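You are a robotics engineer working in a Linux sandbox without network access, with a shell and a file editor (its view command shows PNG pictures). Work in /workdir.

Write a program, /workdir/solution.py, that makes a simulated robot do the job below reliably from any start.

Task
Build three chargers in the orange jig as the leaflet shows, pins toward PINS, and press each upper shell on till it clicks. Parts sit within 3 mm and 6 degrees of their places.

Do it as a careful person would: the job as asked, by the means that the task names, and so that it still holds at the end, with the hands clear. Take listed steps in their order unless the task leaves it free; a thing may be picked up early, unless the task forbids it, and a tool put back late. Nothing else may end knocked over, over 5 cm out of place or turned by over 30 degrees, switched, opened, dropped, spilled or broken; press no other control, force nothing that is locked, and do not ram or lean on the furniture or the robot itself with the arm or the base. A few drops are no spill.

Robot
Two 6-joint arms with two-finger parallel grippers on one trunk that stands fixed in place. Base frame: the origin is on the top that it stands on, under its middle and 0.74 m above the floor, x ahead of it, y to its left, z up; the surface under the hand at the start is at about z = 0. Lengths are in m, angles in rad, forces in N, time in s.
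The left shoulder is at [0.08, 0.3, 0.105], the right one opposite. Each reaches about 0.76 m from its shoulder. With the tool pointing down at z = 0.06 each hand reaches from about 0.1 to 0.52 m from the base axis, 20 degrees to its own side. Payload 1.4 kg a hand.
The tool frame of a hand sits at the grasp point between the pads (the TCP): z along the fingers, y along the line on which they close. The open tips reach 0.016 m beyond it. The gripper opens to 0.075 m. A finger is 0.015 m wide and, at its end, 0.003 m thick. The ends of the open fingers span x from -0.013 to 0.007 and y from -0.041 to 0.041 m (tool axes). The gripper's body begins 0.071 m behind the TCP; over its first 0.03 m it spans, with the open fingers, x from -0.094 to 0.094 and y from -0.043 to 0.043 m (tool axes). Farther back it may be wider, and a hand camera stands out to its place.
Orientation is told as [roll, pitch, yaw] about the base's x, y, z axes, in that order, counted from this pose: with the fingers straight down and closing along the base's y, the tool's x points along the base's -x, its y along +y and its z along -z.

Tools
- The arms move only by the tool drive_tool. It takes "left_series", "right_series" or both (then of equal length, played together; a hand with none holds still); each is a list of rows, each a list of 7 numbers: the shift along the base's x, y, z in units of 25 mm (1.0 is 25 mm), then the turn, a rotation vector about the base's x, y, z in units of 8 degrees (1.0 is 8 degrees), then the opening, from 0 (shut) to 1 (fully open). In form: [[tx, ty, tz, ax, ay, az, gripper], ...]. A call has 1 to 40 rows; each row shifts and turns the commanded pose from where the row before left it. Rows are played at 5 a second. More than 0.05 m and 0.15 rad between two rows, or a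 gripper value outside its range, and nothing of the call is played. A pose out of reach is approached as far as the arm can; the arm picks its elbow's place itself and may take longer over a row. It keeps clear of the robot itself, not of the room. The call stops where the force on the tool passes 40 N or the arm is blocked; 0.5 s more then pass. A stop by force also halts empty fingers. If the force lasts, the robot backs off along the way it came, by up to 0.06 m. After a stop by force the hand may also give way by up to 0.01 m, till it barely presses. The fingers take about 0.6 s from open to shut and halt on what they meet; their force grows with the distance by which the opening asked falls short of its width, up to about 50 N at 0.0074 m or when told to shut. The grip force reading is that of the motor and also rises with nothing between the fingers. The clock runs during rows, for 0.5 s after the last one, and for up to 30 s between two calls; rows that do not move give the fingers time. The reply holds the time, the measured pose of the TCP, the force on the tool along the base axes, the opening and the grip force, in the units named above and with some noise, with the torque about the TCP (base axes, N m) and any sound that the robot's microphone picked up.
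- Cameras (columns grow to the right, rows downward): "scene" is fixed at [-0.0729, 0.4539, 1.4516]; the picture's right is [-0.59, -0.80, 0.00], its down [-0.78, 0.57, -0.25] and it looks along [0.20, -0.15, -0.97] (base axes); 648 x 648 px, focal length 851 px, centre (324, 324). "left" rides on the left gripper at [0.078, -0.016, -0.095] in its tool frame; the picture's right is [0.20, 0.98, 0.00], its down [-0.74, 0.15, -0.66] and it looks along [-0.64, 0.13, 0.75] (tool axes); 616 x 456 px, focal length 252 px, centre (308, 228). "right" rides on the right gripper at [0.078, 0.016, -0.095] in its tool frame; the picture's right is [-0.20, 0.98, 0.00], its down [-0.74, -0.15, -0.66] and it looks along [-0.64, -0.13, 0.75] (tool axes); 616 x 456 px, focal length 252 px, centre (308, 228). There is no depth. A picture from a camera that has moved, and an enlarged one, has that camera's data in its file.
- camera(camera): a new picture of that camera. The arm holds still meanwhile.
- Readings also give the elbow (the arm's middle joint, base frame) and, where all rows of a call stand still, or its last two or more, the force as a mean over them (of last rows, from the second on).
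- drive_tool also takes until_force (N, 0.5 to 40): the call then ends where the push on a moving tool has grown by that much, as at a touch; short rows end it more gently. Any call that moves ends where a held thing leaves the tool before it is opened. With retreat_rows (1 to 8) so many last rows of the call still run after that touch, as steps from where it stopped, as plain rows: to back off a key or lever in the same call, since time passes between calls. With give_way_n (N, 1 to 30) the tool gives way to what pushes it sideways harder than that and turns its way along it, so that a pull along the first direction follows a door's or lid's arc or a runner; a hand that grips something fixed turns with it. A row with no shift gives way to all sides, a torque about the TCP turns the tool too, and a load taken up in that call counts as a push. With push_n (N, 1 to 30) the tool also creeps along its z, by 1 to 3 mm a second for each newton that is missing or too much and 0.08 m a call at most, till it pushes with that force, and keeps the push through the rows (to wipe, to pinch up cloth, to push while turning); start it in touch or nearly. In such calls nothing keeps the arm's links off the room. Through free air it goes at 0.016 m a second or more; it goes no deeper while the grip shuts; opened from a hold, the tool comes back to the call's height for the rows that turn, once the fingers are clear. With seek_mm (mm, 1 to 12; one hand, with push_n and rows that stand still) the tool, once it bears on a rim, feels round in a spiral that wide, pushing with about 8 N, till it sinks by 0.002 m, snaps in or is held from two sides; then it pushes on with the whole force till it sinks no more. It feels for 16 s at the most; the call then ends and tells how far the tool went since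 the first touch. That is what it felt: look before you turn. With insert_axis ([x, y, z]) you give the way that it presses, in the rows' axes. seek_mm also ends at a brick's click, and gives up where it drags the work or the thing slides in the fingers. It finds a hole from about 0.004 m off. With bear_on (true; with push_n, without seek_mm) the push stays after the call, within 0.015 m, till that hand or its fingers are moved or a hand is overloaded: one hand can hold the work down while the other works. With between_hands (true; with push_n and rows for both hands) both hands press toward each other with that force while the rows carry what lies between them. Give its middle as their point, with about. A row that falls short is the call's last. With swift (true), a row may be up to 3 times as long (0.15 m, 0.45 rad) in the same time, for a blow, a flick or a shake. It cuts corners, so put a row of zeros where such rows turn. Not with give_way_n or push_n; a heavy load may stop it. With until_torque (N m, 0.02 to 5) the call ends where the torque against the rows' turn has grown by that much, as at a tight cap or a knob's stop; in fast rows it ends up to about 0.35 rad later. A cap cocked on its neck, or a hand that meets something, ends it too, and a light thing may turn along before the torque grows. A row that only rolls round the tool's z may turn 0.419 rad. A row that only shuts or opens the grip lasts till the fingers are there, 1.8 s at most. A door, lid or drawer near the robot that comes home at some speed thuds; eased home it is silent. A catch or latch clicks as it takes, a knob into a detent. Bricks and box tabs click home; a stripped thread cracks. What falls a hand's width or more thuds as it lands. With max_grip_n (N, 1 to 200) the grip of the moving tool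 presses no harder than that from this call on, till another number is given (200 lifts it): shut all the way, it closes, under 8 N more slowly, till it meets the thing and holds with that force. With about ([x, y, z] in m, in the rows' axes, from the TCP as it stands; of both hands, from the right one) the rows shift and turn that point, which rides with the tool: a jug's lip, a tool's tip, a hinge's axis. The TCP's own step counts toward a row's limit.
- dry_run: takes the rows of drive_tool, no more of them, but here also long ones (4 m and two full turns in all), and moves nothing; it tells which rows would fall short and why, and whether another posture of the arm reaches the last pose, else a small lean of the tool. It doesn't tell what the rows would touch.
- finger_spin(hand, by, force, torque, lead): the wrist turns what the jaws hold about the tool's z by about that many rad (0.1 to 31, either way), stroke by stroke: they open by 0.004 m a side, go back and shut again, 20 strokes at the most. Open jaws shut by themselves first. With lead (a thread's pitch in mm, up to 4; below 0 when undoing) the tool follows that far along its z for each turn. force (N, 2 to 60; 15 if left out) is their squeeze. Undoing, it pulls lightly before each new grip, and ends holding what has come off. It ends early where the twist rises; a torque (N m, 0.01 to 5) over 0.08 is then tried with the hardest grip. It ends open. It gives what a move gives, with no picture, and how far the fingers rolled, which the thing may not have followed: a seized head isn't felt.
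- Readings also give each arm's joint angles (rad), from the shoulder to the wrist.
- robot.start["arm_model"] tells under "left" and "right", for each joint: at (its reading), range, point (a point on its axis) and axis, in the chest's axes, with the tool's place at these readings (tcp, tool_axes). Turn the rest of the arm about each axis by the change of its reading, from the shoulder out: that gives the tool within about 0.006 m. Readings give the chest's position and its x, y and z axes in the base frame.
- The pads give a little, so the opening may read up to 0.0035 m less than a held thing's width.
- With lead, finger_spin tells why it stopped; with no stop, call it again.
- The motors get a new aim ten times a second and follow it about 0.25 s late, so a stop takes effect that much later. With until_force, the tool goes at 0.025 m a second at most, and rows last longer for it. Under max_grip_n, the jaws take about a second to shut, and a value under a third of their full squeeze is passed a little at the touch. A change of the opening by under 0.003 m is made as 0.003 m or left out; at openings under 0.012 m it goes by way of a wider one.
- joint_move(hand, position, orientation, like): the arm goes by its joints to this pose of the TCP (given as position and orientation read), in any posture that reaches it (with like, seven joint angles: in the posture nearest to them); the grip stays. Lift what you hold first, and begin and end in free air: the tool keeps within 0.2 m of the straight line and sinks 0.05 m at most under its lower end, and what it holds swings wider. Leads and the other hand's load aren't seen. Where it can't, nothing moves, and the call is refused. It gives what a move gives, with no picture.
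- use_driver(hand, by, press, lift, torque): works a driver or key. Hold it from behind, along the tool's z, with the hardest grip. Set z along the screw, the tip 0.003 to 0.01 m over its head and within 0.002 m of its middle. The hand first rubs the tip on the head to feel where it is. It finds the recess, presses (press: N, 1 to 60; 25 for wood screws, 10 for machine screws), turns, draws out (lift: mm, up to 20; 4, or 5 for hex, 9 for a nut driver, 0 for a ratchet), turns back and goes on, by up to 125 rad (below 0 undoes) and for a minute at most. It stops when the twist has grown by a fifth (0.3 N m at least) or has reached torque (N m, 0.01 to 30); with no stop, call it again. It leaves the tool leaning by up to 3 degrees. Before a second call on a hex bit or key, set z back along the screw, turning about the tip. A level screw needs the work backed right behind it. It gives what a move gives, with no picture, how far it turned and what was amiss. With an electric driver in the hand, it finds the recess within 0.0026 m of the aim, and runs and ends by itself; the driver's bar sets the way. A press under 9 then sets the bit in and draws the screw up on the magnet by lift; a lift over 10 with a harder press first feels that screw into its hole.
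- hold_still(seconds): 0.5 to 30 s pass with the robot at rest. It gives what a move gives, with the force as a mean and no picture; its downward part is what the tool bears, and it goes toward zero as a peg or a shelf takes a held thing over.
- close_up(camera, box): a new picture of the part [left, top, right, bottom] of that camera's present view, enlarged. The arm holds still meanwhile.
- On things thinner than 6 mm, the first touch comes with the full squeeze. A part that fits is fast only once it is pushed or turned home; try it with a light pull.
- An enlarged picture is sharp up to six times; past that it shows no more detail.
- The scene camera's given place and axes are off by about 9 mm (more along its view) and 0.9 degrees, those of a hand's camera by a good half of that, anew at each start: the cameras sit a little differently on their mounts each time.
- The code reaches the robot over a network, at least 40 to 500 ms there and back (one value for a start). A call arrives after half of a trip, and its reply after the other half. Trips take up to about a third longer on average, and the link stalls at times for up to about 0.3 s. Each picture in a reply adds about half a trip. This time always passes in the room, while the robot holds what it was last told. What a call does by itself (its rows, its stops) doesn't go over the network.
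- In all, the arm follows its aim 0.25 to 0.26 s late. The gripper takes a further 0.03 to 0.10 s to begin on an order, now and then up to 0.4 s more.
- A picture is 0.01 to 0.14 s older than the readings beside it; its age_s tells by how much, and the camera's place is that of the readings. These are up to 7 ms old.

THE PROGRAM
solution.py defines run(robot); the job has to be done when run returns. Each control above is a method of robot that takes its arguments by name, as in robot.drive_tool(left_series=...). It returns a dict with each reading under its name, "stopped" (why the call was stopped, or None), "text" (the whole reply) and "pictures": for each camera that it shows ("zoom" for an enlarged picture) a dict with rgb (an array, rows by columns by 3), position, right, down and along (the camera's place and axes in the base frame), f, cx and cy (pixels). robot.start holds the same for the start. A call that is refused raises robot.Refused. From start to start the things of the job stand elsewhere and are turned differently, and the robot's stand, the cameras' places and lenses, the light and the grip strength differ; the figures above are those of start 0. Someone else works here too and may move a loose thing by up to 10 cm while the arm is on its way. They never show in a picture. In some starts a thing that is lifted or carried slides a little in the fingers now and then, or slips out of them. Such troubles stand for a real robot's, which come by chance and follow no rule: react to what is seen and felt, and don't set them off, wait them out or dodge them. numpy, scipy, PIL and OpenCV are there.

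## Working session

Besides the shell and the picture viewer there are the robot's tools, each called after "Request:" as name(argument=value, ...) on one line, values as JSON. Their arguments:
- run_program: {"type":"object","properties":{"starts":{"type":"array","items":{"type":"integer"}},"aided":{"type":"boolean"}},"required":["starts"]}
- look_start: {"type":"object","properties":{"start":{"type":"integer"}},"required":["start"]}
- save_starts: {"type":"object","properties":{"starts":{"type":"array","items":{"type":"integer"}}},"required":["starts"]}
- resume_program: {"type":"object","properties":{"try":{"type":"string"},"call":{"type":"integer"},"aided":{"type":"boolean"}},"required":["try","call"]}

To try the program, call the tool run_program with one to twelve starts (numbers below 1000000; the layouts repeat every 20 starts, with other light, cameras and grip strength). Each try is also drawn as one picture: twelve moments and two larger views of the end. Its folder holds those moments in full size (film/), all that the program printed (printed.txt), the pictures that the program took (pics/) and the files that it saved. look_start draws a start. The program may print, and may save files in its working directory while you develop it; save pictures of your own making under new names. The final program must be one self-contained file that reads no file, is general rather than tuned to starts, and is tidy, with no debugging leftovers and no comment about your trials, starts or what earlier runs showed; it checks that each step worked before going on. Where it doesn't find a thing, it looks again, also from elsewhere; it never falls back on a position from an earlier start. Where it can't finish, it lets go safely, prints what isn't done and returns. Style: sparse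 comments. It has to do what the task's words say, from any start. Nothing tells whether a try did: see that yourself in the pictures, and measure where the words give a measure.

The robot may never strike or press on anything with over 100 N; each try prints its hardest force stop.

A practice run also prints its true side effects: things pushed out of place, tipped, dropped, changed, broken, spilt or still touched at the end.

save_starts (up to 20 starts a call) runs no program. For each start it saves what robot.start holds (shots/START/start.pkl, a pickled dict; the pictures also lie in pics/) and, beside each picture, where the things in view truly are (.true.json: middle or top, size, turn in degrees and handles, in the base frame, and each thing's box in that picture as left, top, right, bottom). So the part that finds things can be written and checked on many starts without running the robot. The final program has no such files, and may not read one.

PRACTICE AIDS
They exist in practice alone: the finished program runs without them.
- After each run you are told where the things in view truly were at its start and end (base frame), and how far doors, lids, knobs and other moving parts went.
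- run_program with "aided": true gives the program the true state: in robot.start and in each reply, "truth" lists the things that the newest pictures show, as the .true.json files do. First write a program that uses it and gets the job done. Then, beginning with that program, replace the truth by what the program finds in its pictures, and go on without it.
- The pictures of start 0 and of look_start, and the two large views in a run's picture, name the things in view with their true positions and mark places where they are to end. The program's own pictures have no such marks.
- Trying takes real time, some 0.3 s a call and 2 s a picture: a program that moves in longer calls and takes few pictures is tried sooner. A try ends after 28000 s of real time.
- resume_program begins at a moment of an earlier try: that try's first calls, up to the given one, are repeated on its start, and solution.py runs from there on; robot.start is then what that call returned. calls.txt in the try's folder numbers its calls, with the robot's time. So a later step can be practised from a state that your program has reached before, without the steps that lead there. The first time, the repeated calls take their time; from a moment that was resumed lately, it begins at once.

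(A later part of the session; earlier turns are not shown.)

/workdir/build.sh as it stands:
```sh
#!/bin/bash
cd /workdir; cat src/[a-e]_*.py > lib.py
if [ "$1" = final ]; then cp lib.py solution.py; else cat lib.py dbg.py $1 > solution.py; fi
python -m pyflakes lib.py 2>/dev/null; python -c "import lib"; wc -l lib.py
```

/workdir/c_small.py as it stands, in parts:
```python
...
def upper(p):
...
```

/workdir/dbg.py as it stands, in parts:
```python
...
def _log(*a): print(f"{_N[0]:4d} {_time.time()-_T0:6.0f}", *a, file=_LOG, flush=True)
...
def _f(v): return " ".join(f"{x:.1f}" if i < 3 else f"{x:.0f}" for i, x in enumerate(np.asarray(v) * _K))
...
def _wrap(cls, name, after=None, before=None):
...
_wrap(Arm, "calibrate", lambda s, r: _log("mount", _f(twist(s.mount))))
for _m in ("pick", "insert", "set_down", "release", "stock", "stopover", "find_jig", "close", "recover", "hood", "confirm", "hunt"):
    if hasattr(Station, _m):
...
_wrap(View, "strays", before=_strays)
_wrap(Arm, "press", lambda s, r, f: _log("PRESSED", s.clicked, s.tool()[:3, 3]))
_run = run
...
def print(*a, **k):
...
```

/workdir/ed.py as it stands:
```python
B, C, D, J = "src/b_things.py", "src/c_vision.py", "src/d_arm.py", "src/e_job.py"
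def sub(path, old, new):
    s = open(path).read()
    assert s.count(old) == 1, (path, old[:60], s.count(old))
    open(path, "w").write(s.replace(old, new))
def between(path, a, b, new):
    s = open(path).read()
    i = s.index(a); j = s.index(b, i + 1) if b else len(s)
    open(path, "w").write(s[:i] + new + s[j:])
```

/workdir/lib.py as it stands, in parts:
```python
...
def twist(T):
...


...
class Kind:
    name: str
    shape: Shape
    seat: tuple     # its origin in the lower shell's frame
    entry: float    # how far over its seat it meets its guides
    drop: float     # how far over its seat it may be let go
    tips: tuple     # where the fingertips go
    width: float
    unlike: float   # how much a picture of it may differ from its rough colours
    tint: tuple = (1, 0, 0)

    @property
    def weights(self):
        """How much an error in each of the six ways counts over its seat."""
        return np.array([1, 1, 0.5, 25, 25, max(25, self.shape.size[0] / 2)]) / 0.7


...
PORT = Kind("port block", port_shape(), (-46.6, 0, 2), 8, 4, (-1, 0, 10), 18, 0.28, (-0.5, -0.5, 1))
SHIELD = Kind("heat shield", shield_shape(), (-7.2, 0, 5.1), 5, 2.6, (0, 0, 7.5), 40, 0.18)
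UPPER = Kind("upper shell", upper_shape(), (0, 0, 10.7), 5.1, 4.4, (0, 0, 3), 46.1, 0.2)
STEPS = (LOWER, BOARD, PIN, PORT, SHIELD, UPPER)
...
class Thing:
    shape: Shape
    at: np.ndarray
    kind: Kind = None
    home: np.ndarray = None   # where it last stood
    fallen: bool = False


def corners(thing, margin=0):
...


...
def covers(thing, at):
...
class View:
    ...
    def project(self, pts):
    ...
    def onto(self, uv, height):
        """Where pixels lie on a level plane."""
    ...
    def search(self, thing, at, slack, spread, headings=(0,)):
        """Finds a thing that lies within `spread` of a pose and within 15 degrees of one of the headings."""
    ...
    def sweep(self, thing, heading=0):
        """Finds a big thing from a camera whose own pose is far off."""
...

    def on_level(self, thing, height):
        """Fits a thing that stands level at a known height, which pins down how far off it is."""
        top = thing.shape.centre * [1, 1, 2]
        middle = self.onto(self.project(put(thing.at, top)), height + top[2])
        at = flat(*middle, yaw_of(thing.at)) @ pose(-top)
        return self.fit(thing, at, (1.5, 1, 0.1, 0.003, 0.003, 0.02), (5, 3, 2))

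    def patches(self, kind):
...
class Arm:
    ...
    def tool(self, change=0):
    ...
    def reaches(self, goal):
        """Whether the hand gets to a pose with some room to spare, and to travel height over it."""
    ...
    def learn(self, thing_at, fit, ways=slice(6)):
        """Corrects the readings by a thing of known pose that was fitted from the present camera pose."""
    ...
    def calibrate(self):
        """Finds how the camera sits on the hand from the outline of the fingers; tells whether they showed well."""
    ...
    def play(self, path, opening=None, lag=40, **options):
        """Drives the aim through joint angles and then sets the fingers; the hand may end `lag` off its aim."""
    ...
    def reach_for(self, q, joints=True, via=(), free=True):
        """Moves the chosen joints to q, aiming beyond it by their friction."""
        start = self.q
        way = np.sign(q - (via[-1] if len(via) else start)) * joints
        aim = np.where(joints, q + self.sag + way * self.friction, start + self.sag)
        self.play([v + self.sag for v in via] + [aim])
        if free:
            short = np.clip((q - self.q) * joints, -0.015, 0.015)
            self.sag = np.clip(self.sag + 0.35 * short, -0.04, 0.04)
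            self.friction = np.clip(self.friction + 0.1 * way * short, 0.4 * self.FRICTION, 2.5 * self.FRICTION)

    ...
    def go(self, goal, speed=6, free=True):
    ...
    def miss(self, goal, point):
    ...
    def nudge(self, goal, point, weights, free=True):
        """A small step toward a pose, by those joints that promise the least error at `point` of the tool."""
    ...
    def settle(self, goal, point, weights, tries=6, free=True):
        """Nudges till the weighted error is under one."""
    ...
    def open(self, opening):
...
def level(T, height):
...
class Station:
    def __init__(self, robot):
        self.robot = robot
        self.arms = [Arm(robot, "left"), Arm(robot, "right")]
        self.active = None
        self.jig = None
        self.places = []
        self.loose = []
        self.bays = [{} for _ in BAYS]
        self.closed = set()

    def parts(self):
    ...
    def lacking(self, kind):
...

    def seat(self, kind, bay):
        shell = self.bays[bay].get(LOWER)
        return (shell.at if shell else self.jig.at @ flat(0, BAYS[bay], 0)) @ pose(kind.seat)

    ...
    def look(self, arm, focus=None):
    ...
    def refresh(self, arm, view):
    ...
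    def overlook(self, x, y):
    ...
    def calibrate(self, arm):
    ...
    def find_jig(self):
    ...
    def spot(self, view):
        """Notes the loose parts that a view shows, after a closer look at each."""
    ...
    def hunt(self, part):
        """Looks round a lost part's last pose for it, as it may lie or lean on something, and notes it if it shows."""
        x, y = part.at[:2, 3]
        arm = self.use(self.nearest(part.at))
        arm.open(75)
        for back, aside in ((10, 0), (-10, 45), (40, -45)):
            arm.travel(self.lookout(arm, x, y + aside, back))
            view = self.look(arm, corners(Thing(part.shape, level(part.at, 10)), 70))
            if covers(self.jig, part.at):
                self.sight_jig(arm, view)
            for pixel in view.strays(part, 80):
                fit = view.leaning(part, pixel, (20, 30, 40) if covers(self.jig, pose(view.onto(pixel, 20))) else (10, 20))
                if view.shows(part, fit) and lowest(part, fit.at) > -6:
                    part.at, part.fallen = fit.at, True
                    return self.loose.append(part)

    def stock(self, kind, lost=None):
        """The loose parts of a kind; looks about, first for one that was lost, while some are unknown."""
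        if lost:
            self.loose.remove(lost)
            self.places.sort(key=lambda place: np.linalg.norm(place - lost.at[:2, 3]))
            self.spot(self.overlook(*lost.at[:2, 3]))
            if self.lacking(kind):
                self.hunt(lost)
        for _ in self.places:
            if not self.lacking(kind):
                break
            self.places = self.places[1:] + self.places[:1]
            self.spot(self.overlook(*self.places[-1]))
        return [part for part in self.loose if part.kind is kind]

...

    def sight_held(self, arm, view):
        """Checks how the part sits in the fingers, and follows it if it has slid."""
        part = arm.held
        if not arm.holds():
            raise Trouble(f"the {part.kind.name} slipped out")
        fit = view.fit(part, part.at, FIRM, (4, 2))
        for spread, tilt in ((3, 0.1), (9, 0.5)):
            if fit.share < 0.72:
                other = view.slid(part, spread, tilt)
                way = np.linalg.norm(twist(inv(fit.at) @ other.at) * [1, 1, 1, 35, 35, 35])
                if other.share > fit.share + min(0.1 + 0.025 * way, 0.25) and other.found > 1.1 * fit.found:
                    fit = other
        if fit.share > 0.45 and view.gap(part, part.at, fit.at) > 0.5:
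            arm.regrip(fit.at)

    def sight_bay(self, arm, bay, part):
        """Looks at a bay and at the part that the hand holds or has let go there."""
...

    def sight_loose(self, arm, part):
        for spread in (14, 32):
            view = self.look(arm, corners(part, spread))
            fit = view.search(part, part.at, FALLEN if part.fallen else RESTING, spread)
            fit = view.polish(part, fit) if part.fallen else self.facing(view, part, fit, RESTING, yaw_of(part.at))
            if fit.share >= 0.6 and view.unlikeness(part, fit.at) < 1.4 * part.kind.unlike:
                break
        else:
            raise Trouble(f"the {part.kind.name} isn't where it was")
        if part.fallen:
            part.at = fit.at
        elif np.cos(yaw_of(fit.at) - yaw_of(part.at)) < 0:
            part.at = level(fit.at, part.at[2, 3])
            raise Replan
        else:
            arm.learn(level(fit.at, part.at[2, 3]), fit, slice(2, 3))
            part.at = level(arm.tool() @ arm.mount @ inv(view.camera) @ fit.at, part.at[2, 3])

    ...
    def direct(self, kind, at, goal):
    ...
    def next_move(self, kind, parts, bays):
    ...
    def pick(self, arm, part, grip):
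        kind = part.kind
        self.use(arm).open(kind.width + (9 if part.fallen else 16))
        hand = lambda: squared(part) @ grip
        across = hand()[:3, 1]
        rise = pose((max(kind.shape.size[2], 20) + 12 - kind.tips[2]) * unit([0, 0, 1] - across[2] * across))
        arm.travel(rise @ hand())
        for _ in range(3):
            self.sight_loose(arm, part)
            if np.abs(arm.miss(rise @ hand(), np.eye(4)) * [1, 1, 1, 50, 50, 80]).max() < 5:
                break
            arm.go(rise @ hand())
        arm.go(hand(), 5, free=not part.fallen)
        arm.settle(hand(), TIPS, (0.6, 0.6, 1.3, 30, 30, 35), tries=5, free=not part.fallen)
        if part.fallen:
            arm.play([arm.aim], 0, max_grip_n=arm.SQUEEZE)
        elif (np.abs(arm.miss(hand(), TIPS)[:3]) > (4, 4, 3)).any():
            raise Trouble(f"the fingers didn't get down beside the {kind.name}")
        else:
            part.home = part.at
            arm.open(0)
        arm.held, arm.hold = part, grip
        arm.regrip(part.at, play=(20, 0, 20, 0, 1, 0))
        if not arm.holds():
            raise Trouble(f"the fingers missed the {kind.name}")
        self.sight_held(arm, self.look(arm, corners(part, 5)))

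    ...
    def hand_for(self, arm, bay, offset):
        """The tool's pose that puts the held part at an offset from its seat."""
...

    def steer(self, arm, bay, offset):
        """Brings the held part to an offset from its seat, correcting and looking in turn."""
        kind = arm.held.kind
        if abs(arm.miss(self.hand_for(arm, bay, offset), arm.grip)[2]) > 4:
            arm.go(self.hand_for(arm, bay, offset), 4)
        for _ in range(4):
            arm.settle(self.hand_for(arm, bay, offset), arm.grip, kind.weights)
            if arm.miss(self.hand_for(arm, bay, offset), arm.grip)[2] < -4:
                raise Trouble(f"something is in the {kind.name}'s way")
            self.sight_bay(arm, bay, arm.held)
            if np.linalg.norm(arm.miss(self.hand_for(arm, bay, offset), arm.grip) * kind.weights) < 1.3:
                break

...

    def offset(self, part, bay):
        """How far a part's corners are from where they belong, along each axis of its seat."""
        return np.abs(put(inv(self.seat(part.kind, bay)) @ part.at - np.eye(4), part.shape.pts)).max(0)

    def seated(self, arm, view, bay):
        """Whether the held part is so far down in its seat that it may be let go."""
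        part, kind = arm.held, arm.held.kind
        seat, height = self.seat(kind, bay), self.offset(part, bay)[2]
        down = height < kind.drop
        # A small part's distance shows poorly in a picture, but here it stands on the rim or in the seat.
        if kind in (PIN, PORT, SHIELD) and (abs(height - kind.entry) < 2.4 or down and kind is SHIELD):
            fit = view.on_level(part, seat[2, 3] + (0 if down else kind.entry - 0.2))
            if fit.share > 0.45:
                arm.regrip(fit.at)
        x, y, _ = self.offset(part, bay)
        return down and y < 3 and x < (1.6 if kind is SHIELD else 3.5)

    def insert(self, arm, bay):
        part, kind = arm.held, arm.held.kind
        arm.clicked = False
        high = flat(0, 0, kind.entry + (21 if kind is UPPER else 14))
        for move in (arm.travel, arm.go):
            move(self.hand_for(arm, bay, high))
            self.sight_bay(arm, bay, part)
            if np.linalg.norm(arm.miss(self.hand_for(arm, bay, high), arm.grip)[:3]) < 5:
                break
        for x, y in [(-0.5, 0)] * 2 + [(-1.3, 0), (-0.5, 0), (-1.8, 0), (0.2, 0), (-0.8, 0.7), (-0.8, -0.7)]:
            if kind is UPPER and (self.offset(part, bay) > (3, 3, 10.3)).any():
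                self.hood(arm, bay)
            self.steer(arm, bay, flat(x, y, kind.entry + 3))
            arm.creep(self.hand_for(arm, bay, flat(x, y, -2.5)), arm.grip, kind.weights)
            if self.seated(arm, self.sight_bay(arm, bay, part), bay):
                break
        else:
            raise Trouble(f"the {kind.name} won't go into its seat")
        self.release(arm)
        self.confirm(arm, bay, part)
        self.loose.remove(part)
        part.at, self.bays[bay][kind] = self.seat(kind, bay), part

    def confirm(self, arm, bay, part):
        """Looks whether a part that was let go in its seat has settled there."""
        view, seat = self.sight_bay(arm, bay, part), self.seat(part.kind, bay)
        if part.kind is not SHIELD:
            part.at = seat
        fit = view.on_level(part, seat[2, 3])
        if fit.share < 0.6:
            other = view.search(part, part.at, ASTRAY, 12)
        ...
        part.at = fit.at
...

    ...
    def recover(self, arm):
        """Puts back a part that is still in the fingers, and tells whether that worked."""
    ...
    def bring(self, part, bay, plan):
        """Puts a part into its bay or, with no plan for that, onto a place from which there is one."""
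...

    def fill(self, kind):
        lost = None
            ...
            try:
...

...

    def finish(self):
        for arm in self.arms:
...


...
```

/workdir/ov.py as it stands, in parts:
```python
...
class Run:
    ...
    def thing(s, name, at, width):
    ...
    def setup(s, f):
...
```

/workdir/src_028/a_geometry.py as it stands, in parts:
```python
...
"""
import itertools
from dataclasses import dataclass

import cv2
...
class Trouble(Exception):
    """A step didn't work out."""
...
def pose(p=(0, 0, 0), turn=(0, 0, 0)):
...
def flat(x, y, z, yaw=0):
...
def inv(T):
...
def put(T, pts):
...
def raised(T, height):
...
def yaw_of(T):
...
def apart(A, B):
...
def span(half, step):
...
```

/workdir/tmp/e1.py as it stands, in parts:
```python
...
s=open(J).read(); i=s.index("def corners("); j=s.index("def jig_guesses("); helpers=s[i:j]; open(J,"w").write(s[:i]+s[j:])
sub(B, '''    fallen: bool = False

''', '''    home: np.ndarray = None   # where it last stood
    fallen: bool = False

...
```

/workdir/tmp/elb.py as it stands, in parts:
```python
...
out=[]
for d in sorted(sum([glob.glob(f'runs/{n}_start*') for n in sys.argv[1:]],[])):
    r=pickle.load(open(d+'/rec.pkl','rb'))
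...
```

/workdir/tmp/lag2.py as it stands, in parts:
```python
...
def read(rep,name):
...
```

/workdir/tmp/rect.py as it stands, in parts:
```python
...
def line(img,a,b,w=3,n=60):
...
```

```bash
cd /workdir && cp -r src src_029 && python --version && cat > tmp/e42.py <<'E'
from ed import *
sub(B, '''    fallen: bool = False
''', '''    fallen: bool = False
    lost: bool = False
''')
sub(B, '(-7.2, 0, 5.1)', '(-7.3, 0, 5.1)')
sub(C, '''    def on_level(self, thing, height):
        """Fits a thing that stands level at a known height, which pins down how far off it is."""
        top = thing.shape.centre * [1, 1, 2]
        middle = self.onto(self.project(put(thing.at, top)), height + top[2])
        at = flat(*middle, yaw_of(thing.at)) @ pose(-top)
        return self.fit(thing, at, (1.5, 1, 0.1, 0.003, 0.003, 0.02), (5, 3, 2))
''', '''    def on_level(self, thing, at, height):
        """Fits a thing that stands level at a known height, which pins down how far off it is."""
        top = thing.shape.centre * [1, 1, 2]
        middle = self.onto(self.project(put(at, top)), height + top[2])
        return self.fit(thing, flat(*middle, yaw_of(at)) @ pose(-top), (1.5, 1, 0.1, 0.003, 0.003, 0.02), (5, 3, 2))
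''')
sub(D, "self.play([v + self.sag for v in via] + [aim])", "self.play([v + self.sag for v in via] + [aim], lag=25 if free else 45)")
sub(J, "import itertools", "import itertools") if False else None
sub("src/a_geometry.py", "import itertools\n", "import itertools\nfrom collections import Counter\n")
sub(J, '''        self.closed = set()
''', '''        self.hooded, self.closed = set(), set()
''')
between(J, "    def stock(self", "    def sight_held", '''    def stock(self, kind):
        """The loose parts of a kind; looks about, first for one that was lost, while some are unknown."""
        for part in [part for part in self.loose if part.kind is kind and part.lost]:
            self.loose.remove(part)
            self.places.sort(key=lambda place: np.linalg.norm(place - part.at[:2, 3]))
            self.spot(self.overlook(*part.at[:2, 3]))
            if self.lacking(kind):
                self.hunt(part)
        for _ in self.places:
            if not self.lacking(kind):
                break
            self.places = self.places[1:] + self.places[:1]
            self.spot(self.overlook(*self.places[-1]))
        return [part for part in self.loose if part.kind is kind]

    def sight_jig(self, arm, view):
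        """Corrects an arm's readings by the jig, and tells whether that showed."""
        better = lambda fit, other: other if other.share > fit.share + 0.07 and other.found > 0.8 * fit.found else fit
        fit = view.fit(self.jig, self.jig.at, (4, 4, 4, 0.015, 0.015, 0.015), (10, 5, 2))
        if fit.share < 0.7:
            fit = better(fit, view.search(self.jig, self.jig.at, (5, 5, 5, 0.02, 0.02, 0.02), 12))
        if fit.share < 0.6:
            fit = better(fit, view.sweep(self.jig))
        if fit.share >= 0.5:
            arm.learn(self.jig.at, fit)
            self.refresh(arm, view)
        return fit.share >= 0.5

''')
sub(J, "part.at, part.fallen = fit.at, True", "part.at, part.fallen, part.lost = fit.at, True, False")
sub(J, '''    def seat(self, kind, bay):
''', '''    def in_bay(self, part):
        return covers(self.jig, part.at) and not part.fallen

    def seat(self, kind, bay):
''')
sub(J, '''    def sight_loose(self, arm, part):
        for spread''', '''    def sight_loose(self, arm, part):
        if self.in_bay(part) and self.sight_jig(arm, self.look(arm, corners(part, 50))):
            return
        for spread''')
sub(J, '''            if part.fallen:
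                return part, min(bays, key=lambda bay: apart(part.at, self.seat(kind, bay))), None
''', '''            if part.fallen or self.in_bay(part):
                bay = min(bays, key=lambda k: apart(part.at, self.seat(kind, k)))
                return part, bay, None if part.fallen else self.direct(kind, part.at, self.seat(kind, bay))
''')
sub(J, '''            if np.abs(arm.miss(rise @ hand(), np.eye(4)) * [1, 1, 1, 50, 50, 80]).max() < 5:
                break
            arm.go(rise @ hand())
''', '''            if np.abs(arm.miss(rise @ hand(), np.eye(4)) * [1, 1, 1, 50, 50, 80]).max() < 5:
                break
            if not arm.reaches(hand()):
                raise Replan
            arm.go(rise @ hand())
''')
sub(J, "            part.home = part.at\n            arm.open(0)", "            part.home = part.home if self.in_bay(part) else part.at\n            arm.open(0)")
between(J, "    def steer(self", "    def offset(self", '''    def steer(self, arm, bay, offset, free=True):
        """Brings the held part to an offset from its seat, correcting and looking in turn."""
        kind = arm.held.kind
        if abs(arm.miss(self.hand_for(arm, bay, offset), arm.grip)[2]) > 4:
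            arm.go(self.hand_for(arm, bay, offset), 4, free)
        for _ in range(4):
            arm.settle(self.hand_for(arm, bay, offset), arm.grip, kind.weights, free=free)
            if arm.miss(self.hand_for(arm, bay, offset), arm.grip)[2] < -4:
                raise Trouble(f"something is in the {kind.name}'s way")
            self.sight_bay(arm, bay, arm.held)
            if np.linalg.norm(arm.miss(self.hand_for(arm, bay, offset), arm.grip) * kind.weights) < 1.3:
                break

    def hood(self, arm, bay):
        """Gets the upper shell over the blocks: one corner goes down wide of them, is drawn in, and the rest follows."""
        side = np.sign(put(inv(self.seat(UPPER, bay)), arm.base)[1])
        tilt, wide = np.array([-0.095 * side, -0.055, 0]), (-2.2, 2.2 * side)
        weights = UPPER.weights * [1, 1, 2, 1, 2.2, 1]
        hand = lambda xy, height, share=1: self.hand_for(arm, bay, pose((*xy, height), share * tilt))
        for snug in np.array([(0.5, 1.7), (0.5, 1.7), (0, 1.2), (1, 1.2), (0, 1.9), (1, 1.9)]) * [1, -side]:
            if bay in self.hooded:
                self.peek(arm, bay, side)
            self.hooded.add(bay)
            self.steer(arm, bay, pose((*wide, 17.3), tilt))
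            arm.nudge(hand(wide, 12.1), arm.grip, weights)
            arm.settle(hand(snug, 12.1), arm.grip, weights, tries=3, free=False)
            for height, share in ((11, 0.6), (9.5, 0.2), (7.8, 0), (7.3, 0)):
                arm.nudge(hand(snug, height, share), arm.grip, weights, free=False)
            self.sight_bay(arm, bay, arm.held)
            if self.over_blocks(arm.held, bay):
                return
        raise Trouble("the upper shell won't go over the blocks")

    def over_blocks(self, upper, bay):
        return (self.offset(upper, bay) < (4, 4, 10.3)).all() and (upper.at - self.seat(UPPER, bay))[2, 3] < 9.3

    def peek(self, arm, bay, side):
        """Holds the upper shell aside to see whether its last go has dragged the heat shield."""
        over, aside = (self.hand_for(arm, bay, flat(0, y, 30)) for y in (0, 68 * side))
        arm.go(raised(arm.tool(), (over - arm.tool())[2, 3]), 4, free=False)
        arm.go(aside, 10)
        if self.shifted(self.sight_bay(arm, bay, arm.held), bay, self.bays[bay][SHIELD]):
            self.loose.append(self.bays[bay].pop(SHIELD))
            self.hooded.remove(bay)
            raise Trouble("the heat shield has shifted")
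        arm.go(over, 10)
        self.sight_bay(arm, bay, arm.held)

    def shifted(self, view, bay, shield):
        """Whether the heat shield, which has no guides along the board, stands off its place; notes where it is."""
        seat = self.seat(SHIELD, bay)
        fits = [view.on_level(shield, seat @ flat(x, 0, 0), seat[2, 3]) for x in span(6, 1.5)]
        fit = max(fits, key=lambda f: f.evidence)
        if fit.share > 0.6 and abs((inv(seat) @ fit.at)[0, 3]) > 1.8:
            shield.at = level(fit.at, seat[2, 3])
            return True
        return False

''')
sub(J, "view.on_level(part, seat[2, 3] + (0", "view.on_level(part, part.at, seat[2, 3] + (0")
sub(J, '''            if kind is UPPER and (self.offset(part, bay) > (3, 3, 10.3)).any():
                self.hood(arm, bay)
            self.steer(arm, bay, flat(x, y, kind.entry + 3))
''', '''            if kind is UPPER and not self.over_blocks(part, bay):
                self.hood(arm, bay)
            self.steer(arm, bay, flat(x, y, kind.entry + 3), free=kind is not UPPER)
''')
sub(J, '''        if part.kind is not SHIELD:
            part.at = seat
        fit = view.on_level(part, seat[2, 3])
''', '''        if part.kind is SHIELD and self.shifted(view, bay, part):
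            raise Replan
        part.at = seat
        fit = view.on_level(part, seat, seat[2, 3])
''')
between(J, "    def fill(self", "    def finish(self", '''    def attempt(self, kind):
        """Tries to get one more part of a kind into the jig; tells whether there was one to try with."""
        part = None
        try:
            parts = self.stock(kind)
            if not parts:
                return False
            part, bay, plan = self.next_move(kind, parts, [k for k, bay in enumerate(self.bays) if kind not in bay])
            self.bring(part, bay, plan)
        except Replan:
            pass
        except Trouble as trouble:
            print(f"{trouble}; trying again")
            if not self.recover(self.active) and part in self.loose:
                part.lost = True
        return True

    def build(self):
        for arm in self.arms:
            self.calibrate(arm)
        self.find_jig()
        tries = Counter()
        while any(len(bay) < len(STEPS) for bay in self.bays):
            kind = next(kind for kind in STEPS if any(kind not in bay for bay in self.bays))
            tries[kind] += 1
            if tries[kind] > 16 or not self.attempt(kind):
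                raise Trouble(f"not every {kind.name} is in its place")

''')
E
PYTHONPATH=. python tmp/e42.py && ./build.sh; cat x6.py; cat tmp/hood4.py; cat ov.py; ls tmp | tr '\n' ' '
```

```text
Python 3.13.15
1433 lib.py

import random as _rnd
_R = _rnd.Random(); _DROP = {}; _plan = {}
def _ins(s, arm, bay):
    k = arm.held.kind.name
    _plan.setdefault(k, _R.randrange(3))
    _plan[k] -= 1
    if _plan[k] == -1: _DROP["on"] = True
_wrap(Station, "insert", before=_ins)
_play = Arm.play
def _play2(s, path, opening=None, **o):
    if not _DROP.pop("on", False): return _play(s, path, opening, **o)
    path = np.clip(path, s.chain.low + 0.01, s.chain.high - 0.01)
    rows = s.rows(path); n = len(rows)
    k = _R.randrange(int(0.62 * n), n) if _R.random() < 0.75 else _R.randrange(4, n)
    rows = [list(r) for r in (rows + [[0] * 7])[:k + 2]]
    for r in rows[k:]: r[6] = min(1, (s.held.kind.width + 30) / 75)
    s.opening = rows[-1][6] * 75
    for first in range(0, len(rows), 40): s.take(s.robot.drive_tool(**{s.name + "_series": rows[first:first + 40]}))
    s.aim = s.q + s.sag
    T = s.chain.forward(s.aim)[0]
    s.take(s.robot.joint_move(hand=s.name, position=(T[:3, 3] / 1000).tolist(), orientation=Rot.from_matrix((T @ inv(FINGERS_DOWN))[:3, :3]).as_euler("xyz").tolist(), like=np.insert(s.aim, 2, 0).tolist()))
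    _log("DROPPED", s.held.kind.name, k, n, s.held.at[:3, 3])
    raise Trouble("test drop")
Arm.play = _play2
def _hunted(s, r, part): _log("HUNTED", part in s.loose, part.fallen, part.at[:3, 3], twist(part.at)[3:])
_wrap(Station, "hunt", _hunted)
_fill = Station.fill
def _fill2(s, kind):
    try: _fill(s, kind)
    except Trouble as t:
        _log("FAILED", t)
        for p in [p for p in s.loose if p.kind is kind and p.fallen]: s.loose.remove(p)
Station.fill = _fill2
_hunt = Station.hunt
def _hunt2(s, part):
    s._hunts = getattr(s, "_hunts", {}); n = s._hunts[part] = s._hunts.get(part, 0) + 1
    if n <= 4: _hunt(s, part)
    if part not in s.loose: s._gone = getattr(s, "_gone", []) + [part.kind]
Station.hunt = _hunt2
Station.lacking = lambda s, kind: sum(p.kind is kind for p in s.parts()) + getattr(s, "_gone", []).count(kind) < 3
import re,glob,sys,numpy as np
np.set_printoptions(precision=1,suppress=True,linewidth=200)
rows=[]
for run in sys.argv[1:]:
    for f in sorted(glob.glob(f'runs/{run}_start*/log.txt')):
        txt=open(f).read()
        i=min([k for k in (txt.find('PICK left upper'),txt.find('PICK right upper')) if k>0],default=None)
        if i is None: continue
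        for part in txt[i:].split('INSERT ')[1:]:
            prev=None; goes=[]; seat=None
            for l in part.split('\n'):
                m=re.search(r'bay \d upper shell off (\S+) (\S+) (\S+) (\S+) (\S+) (\S+) grip',l)
                if m:
                    v=np.array(m.groups(),float); hi=v[2]>14 and abs(v[3])>60
                    if prev and not hi and abs(v[3])<70: goes.append(v)
                    prev=hi
                m=re.search(r'SEATED True (\S+) (\S+) (\S+)',l)
                if m and seat is None: seat=float(m.group(3))
            if goes: print(f[5:16],part[0],'seat',seat,' | '.join(f"{g[0]:.1f} {g[1]:.1f} z{g[2]:.1f} c{g[2]+abs(g[3])*.023+abs(g[4])*.0555:.1f}" for g in goes))
"""python ov.py run n [n...] : overlay of the fits of picture n -> tmp/ov.png"""
import sys, pickle, glob, json
from lib import *
from PIL import Image
np.set_printoptions(precision=2, suppress=True, linewidth=200)
KINDS = {k.name: k for k in STEPS}
JIG = jig_shape()
class Run:
    def __init__(s, d):
        s.d = d if d.startswith("runs") else "runs/" + d
        s.rec = pickle.load(open(s.d + "/rec.pkl", "rb"))
    def raw(s, n):
        name, kw, rep = s.rec["calls"][n - 1]
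        (key, p), = rep["pictures"].items()
        k = sum(1 for c in s.rec["calls"][:n - 1] if c[2]["pictures"])
        f = sorted((g for g in glob.glob(f"{s.d}/pics/*.png") if "/000_" not in g), key=lambda g: int(g.split("/")[-1].split("_")[0]))[k]
        return dict(p, rgb=np.array(Image.open(f).convert("RGB")))
    def thing(s, name, at, width):
        if name == "jig": return Thing(JIG, at)
        if name == "fingers": return Thing(finger_shape(width), at)
        return Thing(KINDS[name].shape, at, KINDS[name])
    def fits(s, n): return [f for f in s.rec["fits"] if f["n"] == n]
    def setup(s, f):
        t = s.thing(f["name"], f["was"], f["width"])
        v = View(s.raw(f["n"]), f["camera"], [s.thing(a, b, f["width"]) for a, b in f["things"]] + [t])
        return v, t
def draw(img, v, t, at, k):
    pts, normal, step, edge = v.edges(t, at)
    if not len(pts): return
    uv = v.project(put(at, pts)); off, q = v.hits(uv, normal, step, 3)
    for p, n, o, qq in zip(uv, normal, off, q):
        good = ((qq > 0) & (np.abs(o) < 1.2)).any()
        c = (0, 255, 0) if good else (255, 0, 255) if qq[0] > 0 else (255, 0, 0)
        a = (p + 0.5) * k - 0.5; tng = np.array([-n[1], n[0]]) * 2
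        cv2.line(img, tuple(np.rint((a - tng) * 16).astype(int)), tuple(np.rint((a + tng) * 16).astype(int)), c, 1, cv2.LINE_AA, 4)
if __name__ == "__main__":
    r = Run(sys.argv[1]); outs = []
    ns = [a for a in sys.argv[2:] if not a.startswith("-")]
    k = 2 if len(ns) == 1 else 1.25 if len(ns) <= 4 else 0.8
    for n in map(int, ns):
        img = cv2.resize(r.raw(n)["rgb"], None, fx=k, fy=k, interpolation=cv2.INTER_CUBIC)
        if "-r" not in sys.argv:
            for f in r.fits(n):
                v, t = r.setup(f); draw(img, v, t, f["at"], k)
        cv2.putText(img, str(n), (5, 18), 0, 0.6, (255, 255, 0), 2); outs.append(img)
    cols = 1 if len(outs) == 1 else 2 if len(outs) <= 4 else 3
    h, w = max(o.shape[0] for o in outs), max(o.shape[1] for o in outs)
    M = np.zeros((h * -(-len(outs) // cols), w * cols, 3), np.uint8)
    for i, o in enumerate(outs): M[i // cols * h:i // cols * h + o.shape[0], i % cols * w:i % cols * w + o.shape[1]] = o
    Image.fromarray(M).save("tmp/ov.png")
a.png b.png bias.py bo.pkl body.py c.png c448.py e1.py e2.py e3.py e4.py e40.py e41.py e42.py elb.py fi.pkl fi2.pkl fr.pkl fric.py fric2.py fric3.py fric4.py fric5.py fs.py goes.py grip.py held2.py held2.txt hood.py hood2.py hood3.py hood4.py hs.py hs_board.png hs_heat.png hs_lower.png hs_pin.png hs_port.png hs_upper.png hunts026.pkl id.pkl ins.py jig.pkl lag.py lag2.py layouts.pkl leaf.png leafpos.py lo.pkl mk.py multi.py onseat.py ov.png pr.py rect.py rect2.py s1.txt s2.txt sag.py sc0.png sc1.png sc2.png sc3.png seat.py seats.py sh.py sh2.py shield.pkl shield.py shield2.py small.pkl solution_029.py sub.py sum.py t1.py th.py 
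```

```bash
cd /workdir && cat > tmp/shift.py <<'E'
import sys, re, glob
sys.path.insert(0,'.')
from ov import *
out=[]
for d in sorted(sum([glob.glob(f'runs/{n}_start*') for n in sys.argv[1:]],[])):
    r=Run(d); txt=open(d+'/log.txt').read(); line=[]
    for m in re.finditer(r'\n *(\d+) +\d+ CONFIRM \w+ (\d) heat', txt):
        n=int(m.group(1))+1
        fs=[f for f in r.fits(n) if f['name']=='heat shield']; ls=[f for f in r.fits(n) if f['name']=='lower shell']
        if not fs: continue
        v,t=r.setup(fs[0]); seat=ls[0]['at']@pose(SHIELD.seat)
        fits=[v.on_level(t, seat@flat(x,0,0), seat[2,3]) for x in span(6,1.5)]
        f=max(fits,key=lambda f:f.evidence); x=(inv(seat)@f.at)[0,3]
        rest=[g for g in fits if abs((inv(seat)@g.at)[0,3]-x)>1.2]
        g=max(rest,key=lambda f:f.evidence) if rest else None
        out.append((x,f.share))
        line.append(f"#{n} {x:+.1f} ({f.share:.2f}/{f.count})"+(f" next {(inv(seat)@g.at)[0,3]:+.1f} {g.share:.2f}" if g else ""))
    print(d[5:],' | '.join(line))
out=np.array(out); print(out[:,0].mean(), out[:,0].std(), (abs(out[:,0])>1.8).sum(), len(out), np.percentile(out[:,1],[5,25,50]))
E
python tmp/shift.py 027 028 029
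```

```text
027_start60 #573 +0.3 (0.62/63) next -1.4 0.34 | #616 +0.2 (0.75/51) next -4.1 0.38 | #658 +0.1 (0.74/51) next -3.9 0.39
027_start61 #473 -0.6 (0.53/58) next -3.1 0.36 | #520 -0.2 (0.62/52) next -2.8 0.37 | #565 +0.2 (0.55/63) next -5.8 0.32
027_start62 #427 +0.8 (0.65/62) next -4.3 0.35 | #448 -0.8 (0.86/51) next -5.9 0.35 | #486 +0.2 (0.68/53) next -3.1 0.37
027_start63 #489 -0.5 (0.61/52) next -3.4 0.40 | #537 +0.4 (0.67/52) next -3.1 0.40 | #582 -0.6 (0.59/51) next -3.1 0.38
027_start64 #530 +0.0 (0.50/63) next -3.9 0.33 | #597 -0.6 (0.60/52) next +4.9 0.38 | #624 +0.6 (0.73/61) next -6.3 0.43 | #735 -0.4 (0.69/52) next -2.6 0.39
027_start65 #595 +0.7 (0.60/56) next +4.4 0.38 | #620 -0.3 (0.54/52) next -2.9 0.37 | #638 +0.9 (0.61/58) next +4.5 0.38
027_start66 #399 +0.7 (0.73/52) next -6.2 0.43 | #420 -1.0 (0.84/63) next +0.4 0.48 | #460 +0.7 (0.69/62) next -6.0 0.45
027_start67 #508 +0.3 (0.68/51) next +4.9 0.39 | #534 +1.4 (0.80/51) next -3.1 0.42 | #580 +0.3 (0.65/51) next -3.4 0.37
027_start69 #448 +0.4 (0.55/51) next -2.4 0.36 | #479 -0.1 (0.56/55) next -2.8 0.35 | #513 +0.4 (0.54/52) next -5.6 0.41
027_start70 #457 -0.1 (0.73/53) next +3.7 0.39 | #577 -0.2 (0.74/54) next +2.0 0.28 | #636 +1.7 (0.69/52) next -4.1 0.45
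027_start71 #482 -0.3 (0.73/62) next -5.2 0.33 | #536 -0.4 (0.61/52) next -3.4 0.40 | #592 +1.0 (0.67/55) next -3.9 0.34
027_start72 #462 +0.3 (0.63/57) next -3.0 0.45 | #485 +0.7 (0.50/63) next -5.4 0.45 | #531 +1.0 (0.54/55) next -1.1 0.37
028_start68 #672 +0.3 (0.76/51) next -4.7 0.44 | #702 -1.6 (0.73/63) next -6.1 0.35 | #745 +0.7 (0.70/52) next -6.1 0.44
028_start73 #483 -0.7 (0.68/53) next +4.6 0.45 | #507 -0.6 (0.66/53) next -3.6 0.41 | #557 +1.7 (0.55/60) next -1.6 0.38
028_start74 #514 -0.7 (0.69/62) next -6.2 0.28 | #570 -1.3 (0.64/53) next -6.2 0.38 | #606 -0.6 (0.66/53) next -6.3 0.39
028_start75 #393 -0.6 (0.67/52) next -5.5 0.37 | #417 -1.2 (0.85/52) next -5.7 0.35 | #483 -0.5 (0.61/52) next -6.4 0.39
028_start76 #415 -0.8 (0.61/59) next -3.1 0.40 | #441 -1.0 (0.86/63) next -6.1 0.47 | #487 -1.0 (0.52/65) next +3.2 0.36
028_start77 
028_start78 #485 +0.5 (0.61/52) next -3.0 0.40 | #529 +0.7 (0.64/50) next -6.2 0.37 | #553 -2.3 (0.60/52) next +4.1 0.36
028_start79 #455 -0.9 (0.69/52) next -3.5 0.38 | #477 -0.7 (0.63/51) next +4.0 0.41 | #499 +0.1 (0.56/51) next +3.3 0.42
028_start80 #473 -1.2 (0.81/62) next -5.5 0.44 | #523 +2.1 (0.57/63) next -4.4 0.49 | #569 -0.8 (0.71/64) next -3.2 0.45
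028_start81 #565 -0.9 (0.59/62) next -4.6 0.33 | #621 -0.5 (0.56/62) next -4.4 0.35 | #667 -0.1 (0.68/62) next +3.7 0.37
028_start82 
028_start83 #442 +0.6 (0.67/52) next -6.1 0.41 | #466 -0.4 (0.56/52) next +5.1 0.39 | #508 +2.0 (0.71/52) next -1.4 0.41
029_start102 #478 +0.3 (0.73/51) next -3.5 0.37 | #531 +0.2 (0.76/63) next -6.6 0.44 | #582 -1.0 (0.63/52) next -6.8 0.37
029_start84 #449 -0.8 (0.66/53) next -6.3 0.37 | #476 +0.2 (0.75/53) next -3.9 0.39 | #520 -1.5 (0.63/53) next -3.6 0.36
029_start85 #487 +0.2 (0.71/51) next -3.7 0.39 | #509 -1.0 (0.63/51) next -3.8 0.38 | #528 +0.2 (0.72/51) next -4.6 0.38
029_start86 #501 -0.0 (0.69/52) next -3.5 0.40 | #525 -1.7 (0.79/61) next +1.8 0.37 | #574 -0.8 (0.65/52) next -4.1 0.45
029_start87 #453 -0.9 (0.66/53) next -2.9 0.40 | #488 +0.1 (0.67/52) next +5.2 0.38 | #532 -1.4 (0.60/52) next +4.4 0.40
029_start88 #507 -1.6 (0.69/55) next +3.1 0.42 | #542 -1.5 (0.86/51) next -6.1 0.34 | #585 +0.1 (0.65/52) next -6.1 0.38
029_start89 #483 -0.6 (0.59/54) next -4.2 0.40 | #521 -0.5 (0.65/53) next -6.2 0.35 | #579 -0.8 (0.69/53) next -7.2 0.39
029_start90 #497 -0.2 (0.62/52) next -4.1 0.42 | #525 -0.1 (0.69/52) next -5.8 0.34 | #565 +0.1 (0.65/52) next -2.5 0.40
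029_start91 #473 -0.5 (0.56/52) next -2.9 0.39 | #535 -0.7 (0.57/60) next -4.4 0.39 | #576 -0.8 (0.69/53) next -4.3 0.38
029_start92 #611 -0.7 (0.61/64) next -6.5 0.44 | #640 +0.4 (0.69/58) next -4.1 0.37 | #669 -0.1 (0.61/62) next -4.4 0.37
029_start93 #473 +0.6 (0.69/51) next -6.1 0.41 | #495 +0.5 (0.62/53) next -2.8 0.39 | #534 -0.2 (0.67/52) next -5.9 0.41
029_start97 #492 +1.2 (0.80/52) next +6.1 0.41 | #518 -0.9 (0.73/60) next -5.1 0.35 | #566 +1.0 (0.63/52) next -6.3 0.44
-0.14579931588528797 0.8276305280945673 3 103 [0.54 0.61 0.66]
```

```bash
cd /workdir && PYTHONPATH=. python - <<'E'
from ed import *
sub(J, "if fit.share > 0.6 and abs((inv(seat) @ fit.at)[0, 3]) > 1.8:", "if fit.share > 0.5 and abs((inv(seat) @ fit.at)[0, 3]) > 1.8:")
sub("dbg.py", '"hood", "confirm", "hunt")', '"hood", "confirm", "hunt", "peek")')
sub("dbg.py", '_wrap(Arm, "press"', '_wrap(Station, "shifted", lambda s, r, view, bay, sh: _log("  SHIFTED", r, _f(twist(inv(s.seat(SHIELD, bay)) @ sh.at))))\n_wrap(Arm, "press"')
E
cat > x8.py <<'E'

_seat, _insert, _confirm, _shifted = Station.seat, Station.insert, Station.confirm, Station.shifted
_B = dict(bias=0, n=0, blind=False)
Station.seat = lambda s, kind, bay: _seat(s, kind, bay) @ flat(_B["bias"] * (kind is SHIELD), 0, 0)
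def _insert2(s, arm, bay):
    if arm.held.kind is SHIELD:
        _B["n"] += 1
        _B["bias"] = {1: 3.2, 3: -2.6}.get(_B["n"], 0); _B["blind"] = _B["n"] == 3
        _log("BIAS", _B)
    if arm.held.kind is UPPER and "up" not in _B:
        _B["up"] = 1; s.hooded |= {0, 1, 2}
    try: _insert(s, arm, bay)
    finally: _B["bias"] = 0; _B["blind"] = False
def _confirm2(s, arm, bay, part):
    if not _B["blind"]: _B["bias"] = 0
    _confirm(s, arm, bay, part)
Station.insert, Station.confirm = _insert2, _confirm2
E
./build.sh x8.py
```

```text
1433 lib.py
```

Request:
run_program(starts=[2,6,11,17])

```text
start 2: the program ran to its end; ended at 1310 s after 762 calls; force stops 0; side effects: none; picture: runs/031_start2/film.png
truly, at the start (base frame, m): lower shell middle [0.186, 0.48, 0.009], turned -95.0 degrees; charger board middle [0.304, 0.47, 0.013], turned -95.0 degrees; pin block middle [0.292, 0.01, 0.014], turned -88.0 degrees; port block middle [0.374, 0.465, 0.014], turned -95.0 degrees; heat shield middle [0.358, 0.012, 0.013], turned -88.0 degrees; lower shell middle [0.192, 0.556, 0.009], turned -95.0 degrees; charger board middle [0.31, 0.546, 0.013], turned -95.0 degrees; pin block middle [0.295, -0.066, 0.014], turned -88.0 degrees; port block middle [0.38, 0.54, 0.014], turned -95.0 degrees; heat shield middle [0.36, -0.064, 0.013], turned -88.0 degrees; lower shell middle [0.199, 0.632, 0.009], turned -95.0 degrees; charger board middle [0.316, 0.622, 0.013], turned -95.0 degrees; pin block middle [0.297, -0.142, 0.014], turned -88.0 degrees; port block middle [0.387, 0.616, 0.014], turned -95.0 degrees; heat shield middle [0.362, -0.14, 0.013], turned -88.0 degrees; upper shell middle [0.188, 0.006, 0.013], turned -88.0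 degrees
truly, at the end (base frame, m): lower shell middle [0.305, 0.172, 0.017], turned -90.0 degrees; charger board middle [0.305, 0.171, 0.023], turned -90.0 degrees; port block middle [0.256, 0.172, 0.024], turned -90.0 degrees; lower shell middle [0.305, 0.25, 0.017], turned -90.0 degrees; lower shell middle [0.305, 0.328, 0.017], turned -90.0 degrees; pin block middle [0.361, 0.172, 0.024], turned -90.0 degrees; heat shield middle [0.296, 0.171, 0.026], turned -90.0 degrees; upper shell middle [0.305, 0.328, 0.031], turned -90.0 degrees; upper shell middle [0.305, 0.25, 0.031], turned -90.0 degrees; upper shell middle [0.305, 0.172, 0.031], turned -90.0 degrees; black kitting tray middle [0.267, 0.55, 0.005], turned -95.0 degrees; load stick middle [0.314, 0.792, 0.033], turned 90.0 degrees; grey kitting tray middle [0.265, -0.067, 0.005], turned -88.0 degrees; load stick middle [0.365, 0.792, 0.033], turned 90.0 degrees; load holder middle [0.34, 0.82, 0.007], turned -90.0 degrees
the heat shield has shifted; trying again
charger 1: done
charger 2: done
charger 3: done
real 1970 s, cpu 58 s

start 6: the program ran to its end; ended at 1095 s after 731 calls; force stops 0; side effects: none; picture: runs/031_start6/film.png
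truly, at the start (base frame, m): lower shell middle [0.231, 0.453, 0.009], turned -95.0 degrees; charger board middle [0.349, 0.443, 0.013], turned -95.0 degrees; pin block middle [0.308, 0.055, 0.014], turned -105.0 degrees; port block middle [0.419, 0.437, 0.014], turned -95.0 degrees; heat shield middle [0.371, 0.038, 0.013], turned -105.0 degrees; lower shell middle [0.238, 0.529, 0.009], turned -95.0 degrees; charger board middle [0.355, 0.519, 0.013], turned -95.0 degrees; pin block middle [0.288, -0.018, 0.014], turned -105.0 degrees; port block middle [0.426, 0.513, 0.014], turned -95.0 degrees; heat shield middle [0.351, -0.035, 0.013], turned -105.0 degrees; lower shell middle [0.244, 0.604, 0.009], turned -95.0 degrees; charger board middle [0.362, 0.595, 0.013], turned -95.0 degrees; pin block middle [0.268, -0.091, 0.014], turned -105.0 degrees; port block middle [0.432, 0.589, 0.014], turned -95.0 degrees; heat shield middle [0.331, -0.108, 0.013], turned -105.0 degrees; upper shell middle [0.207, 0.083, 0.013], turned -105.0 degrees
truly, at the end (base frame, m): lower shell middle [0.305, 0.172, 0.017], turned -90.0 degrees; charger board middle [0.304, 0.172, 0.023], turned -90.0 degrees; pin block middle [0.361, 0.329, 0.024], turned -90.0 degrees; port block middle [0.256, 0.172, 0.024], turned -90.0 degrees; lower shell middle [0.305, 0.25, 0.017], turned -90.0 degrees; charger board middle [0.305, 0.25, 0.023], turned -90.0 degrees; pin block middle [0.361, 0.25, 0.024], turned -90.0 degrees; port block middle [0.257, 0.251, 0.024], turned -90.0 degrees; heat shield middle [0.297, 0.25, 0.026], turned -90.0 degrees; lower shell middle [0.305, 0.328, 0.017], turned -90.0 degrees; pin block middle [0.361, 0.172, 0.024], turned -90.0 degrees; heat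 shield middle [0.296, 0.171, 0.026], turned -90.0 degrees; upper shell middle [0.305, 0.328, 0.031], turned -90.0 degrees; upper shell middle [0.305, 0.25, 0.031], turned -90.0 degrees; upper shell middle [0.305, 0.172, 0.031], turned -90.0 degrees; black kitting tray middle [0.312, 0.522, 0.005], turned -95.0 degrees
the heat shield has shifted; trying again
charger 1: done
charger 2: done
charger 3: done
real 1712 s, cpu 62 s

start 11: the program ran to its end; ended at 1199 s after 726 calls; force stops 0; side effects: none; picture: runs/031_start11/film.png
truly, at the start (base frame, m): lower shell middle [0.174, 0.481, 0.009], turned -101.0 degrees; charger board middle [0.29, 0.459, 0.013], turned -101.0 degrees; pin block middle [0.327, -0.007, 0.014], turned -100.0 degrees; port block middle [0.359, 0.446, 0.014], turned -101.0 degrees; heat shield middle [0.392, -0.019, 0.013], turned -100.0 degrees; lower shell middle [0.188, 0.555, 0.009], turned -101.0 degrees; charger board middle [0.304, 0.534, 0.013], turned -101.0 degrees; pin block middle [0.313, -0.082, 0.014], turned -100.0 degrees; port block middle [0.373, 0.521, 0.014], turned -101.0 degrees; heat shield middle [0.378, -0.094, 0.013], turned -100.0 degrees; lower shell middle [0.202, 0.63, 0.009], turned -101.0 degrees; charger board middle [0.318, 0.608, 0.013], turned -101.0 degrees; pin block middle [0.3, -0.156, 0.014], turned -100.0 degrees; port block middle [0.387, 0.595, 0.014], turned -101.0 degrees; heat shield middle [0.364, -0.168, 0.013], turned -100.0 degrees; upper shell middle [0.224, 0.012, 0.013], turned -100.0 degrees
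truly, at the end (base frame, m): lower shell middle [0.305, 0.172, 0.017], turned -90.0 degrees; charger board middle [0.305, 0.172, 0.023], turned -90.0 degrees; pin block middle [0.361, 0.328, 0.024], turned -90.0 degrees; port block middle [0.257, 0.172, 0.024], turned -89.0 degrees; lower shell middle [0.305, 0.25, 0.017], turned -90.0 degrees; charger board middle [0.305, 0.25, 0.023], turned -90.0 degrees; pin block middle [0.36, 0.25, 0.024], turned -90.0 degrees; port block middle [0.256, 0.25, 0.024], turned -90.0 degrees; lower shell middle [0.305, 0.328, 0.017], turned -90.0 degrees; pin block middle [0.361, 0.172, 0.024], turned -90.0 degrees; port block middle [0.257, 0.328, 0.024], turned -90.0 degrees; heat shield middle [0.297, 0.249, 0.026], turned -90.0 degrees; upper shell middle [0.305, 0.328, 0.031], turned -90.0 degrees; upper shell middle [0.305, 0.25, 0.031], turned -90.0 degrees; upper shell middle [0.305, 0.172, 0.031], turned -90.0 degrees; black kitting tray middle [0.262, 0.542, 0.005], turned -101.0 degrees
the heat shield has shifted; trying again
charger 1: done
charger 2: done
charger 3: done
real 1811 s, cpu 66 s

start 17: the program ran to its end; ended at 1272 s after 895 calls; force stops 0; side effects: none; picture: runs/031_start17/film.png
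truly, at the start (base frame, m): lower shell middle [0.211, 0.366, 0.009], turned -105.0 degrees; charger board middle [0.325, 0.335, 0.013], turned -105.0 degrees; pin block middle [0.387, -0.115, 0.014], turned -86.0 degrees; port block middle [0.393, 0.316, 0.014], turned -105.0 degrees; heat shield middle [0.452, -0.111, 0.013], turned -86.0 degrees; lower shell middle [0.231, 0.439, 0.009], turned -105.0 degrees; charger board middle [0.345, 0.408, 0.013], turned -105.0 degrees; pin block middle [0.392, -0.191, 0.014], turned -86.0 degrees; port block middle [0.413, 0.39, 0.014], turned -105.0 degrees; heat shield middle [0.457, -0.186, 0.013], turned -86.0 degrees; lower shell middle [0.251, 0.512, 0.009], turned -105.0 degrees; charger board middle [0.365, 0.481, 0.013], turned -105.0 degrees; pin block middle [0.397, -0.266, 0.014], turned -86.0 degrees; port block middle [0.433, 0.463, 0.014], turned -105.0 degrees; heat shield middle [0.462, -0.262, 0.013], turned -86.0 degrees; upper shell middle [0.283, -0.121, 0.013], turned -86.0 degrees
truly, at the end (base frame, m): lower shell middle [0.305, 0.022, 0.017], turned -90.0 degrees; pin block middle [0.361, 0.101, 0.024], turned -90.0 degrees; lower shell middle [0.305, 0.1, 0.017], turned -90.0 degrees; charger board middle [0.305, 0.101, 0.023], turned -90.0 degrees; pin block middle [0.36, 0.178, 0.024], turned -90.0 degrees; port block middle [0.257, 0.101, 0.024], turned -90.0 degrees; lower shell middle [0.305, 0.178, 0.017], turned -90.0 degrees; charger board middle [0.304, 0.178, 0.023], turned -90.0 degrees; port block middle [0.256, 0.177, 0.024], turned -90.0 degrees; upper shell middle [0.305, 0.178, 0.031], turned -90.0 degrees; upper shell middle [0.305, 0.1, 0.031], turned -90.0 degrees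; upper shell middle [0.305, 0.022, 0.031], turned -90.0 degrees; black kitting tray middle [0.303, 0.419, 0.005], turned -105.0 degrees; load stick middle [0.263, 0.642, 0.033], turned 90.0 degrees; load stick middle [0.314, 0.642, 0.033], turned 90.0 degrees; load stick middle [0.263, 0.699, 0.033], turned 90.0 degrees
the heat shield has shifted; trying again
charger 1: done
charger 2: done
charger 3: done
real 2032 s, cpu 58 s
```

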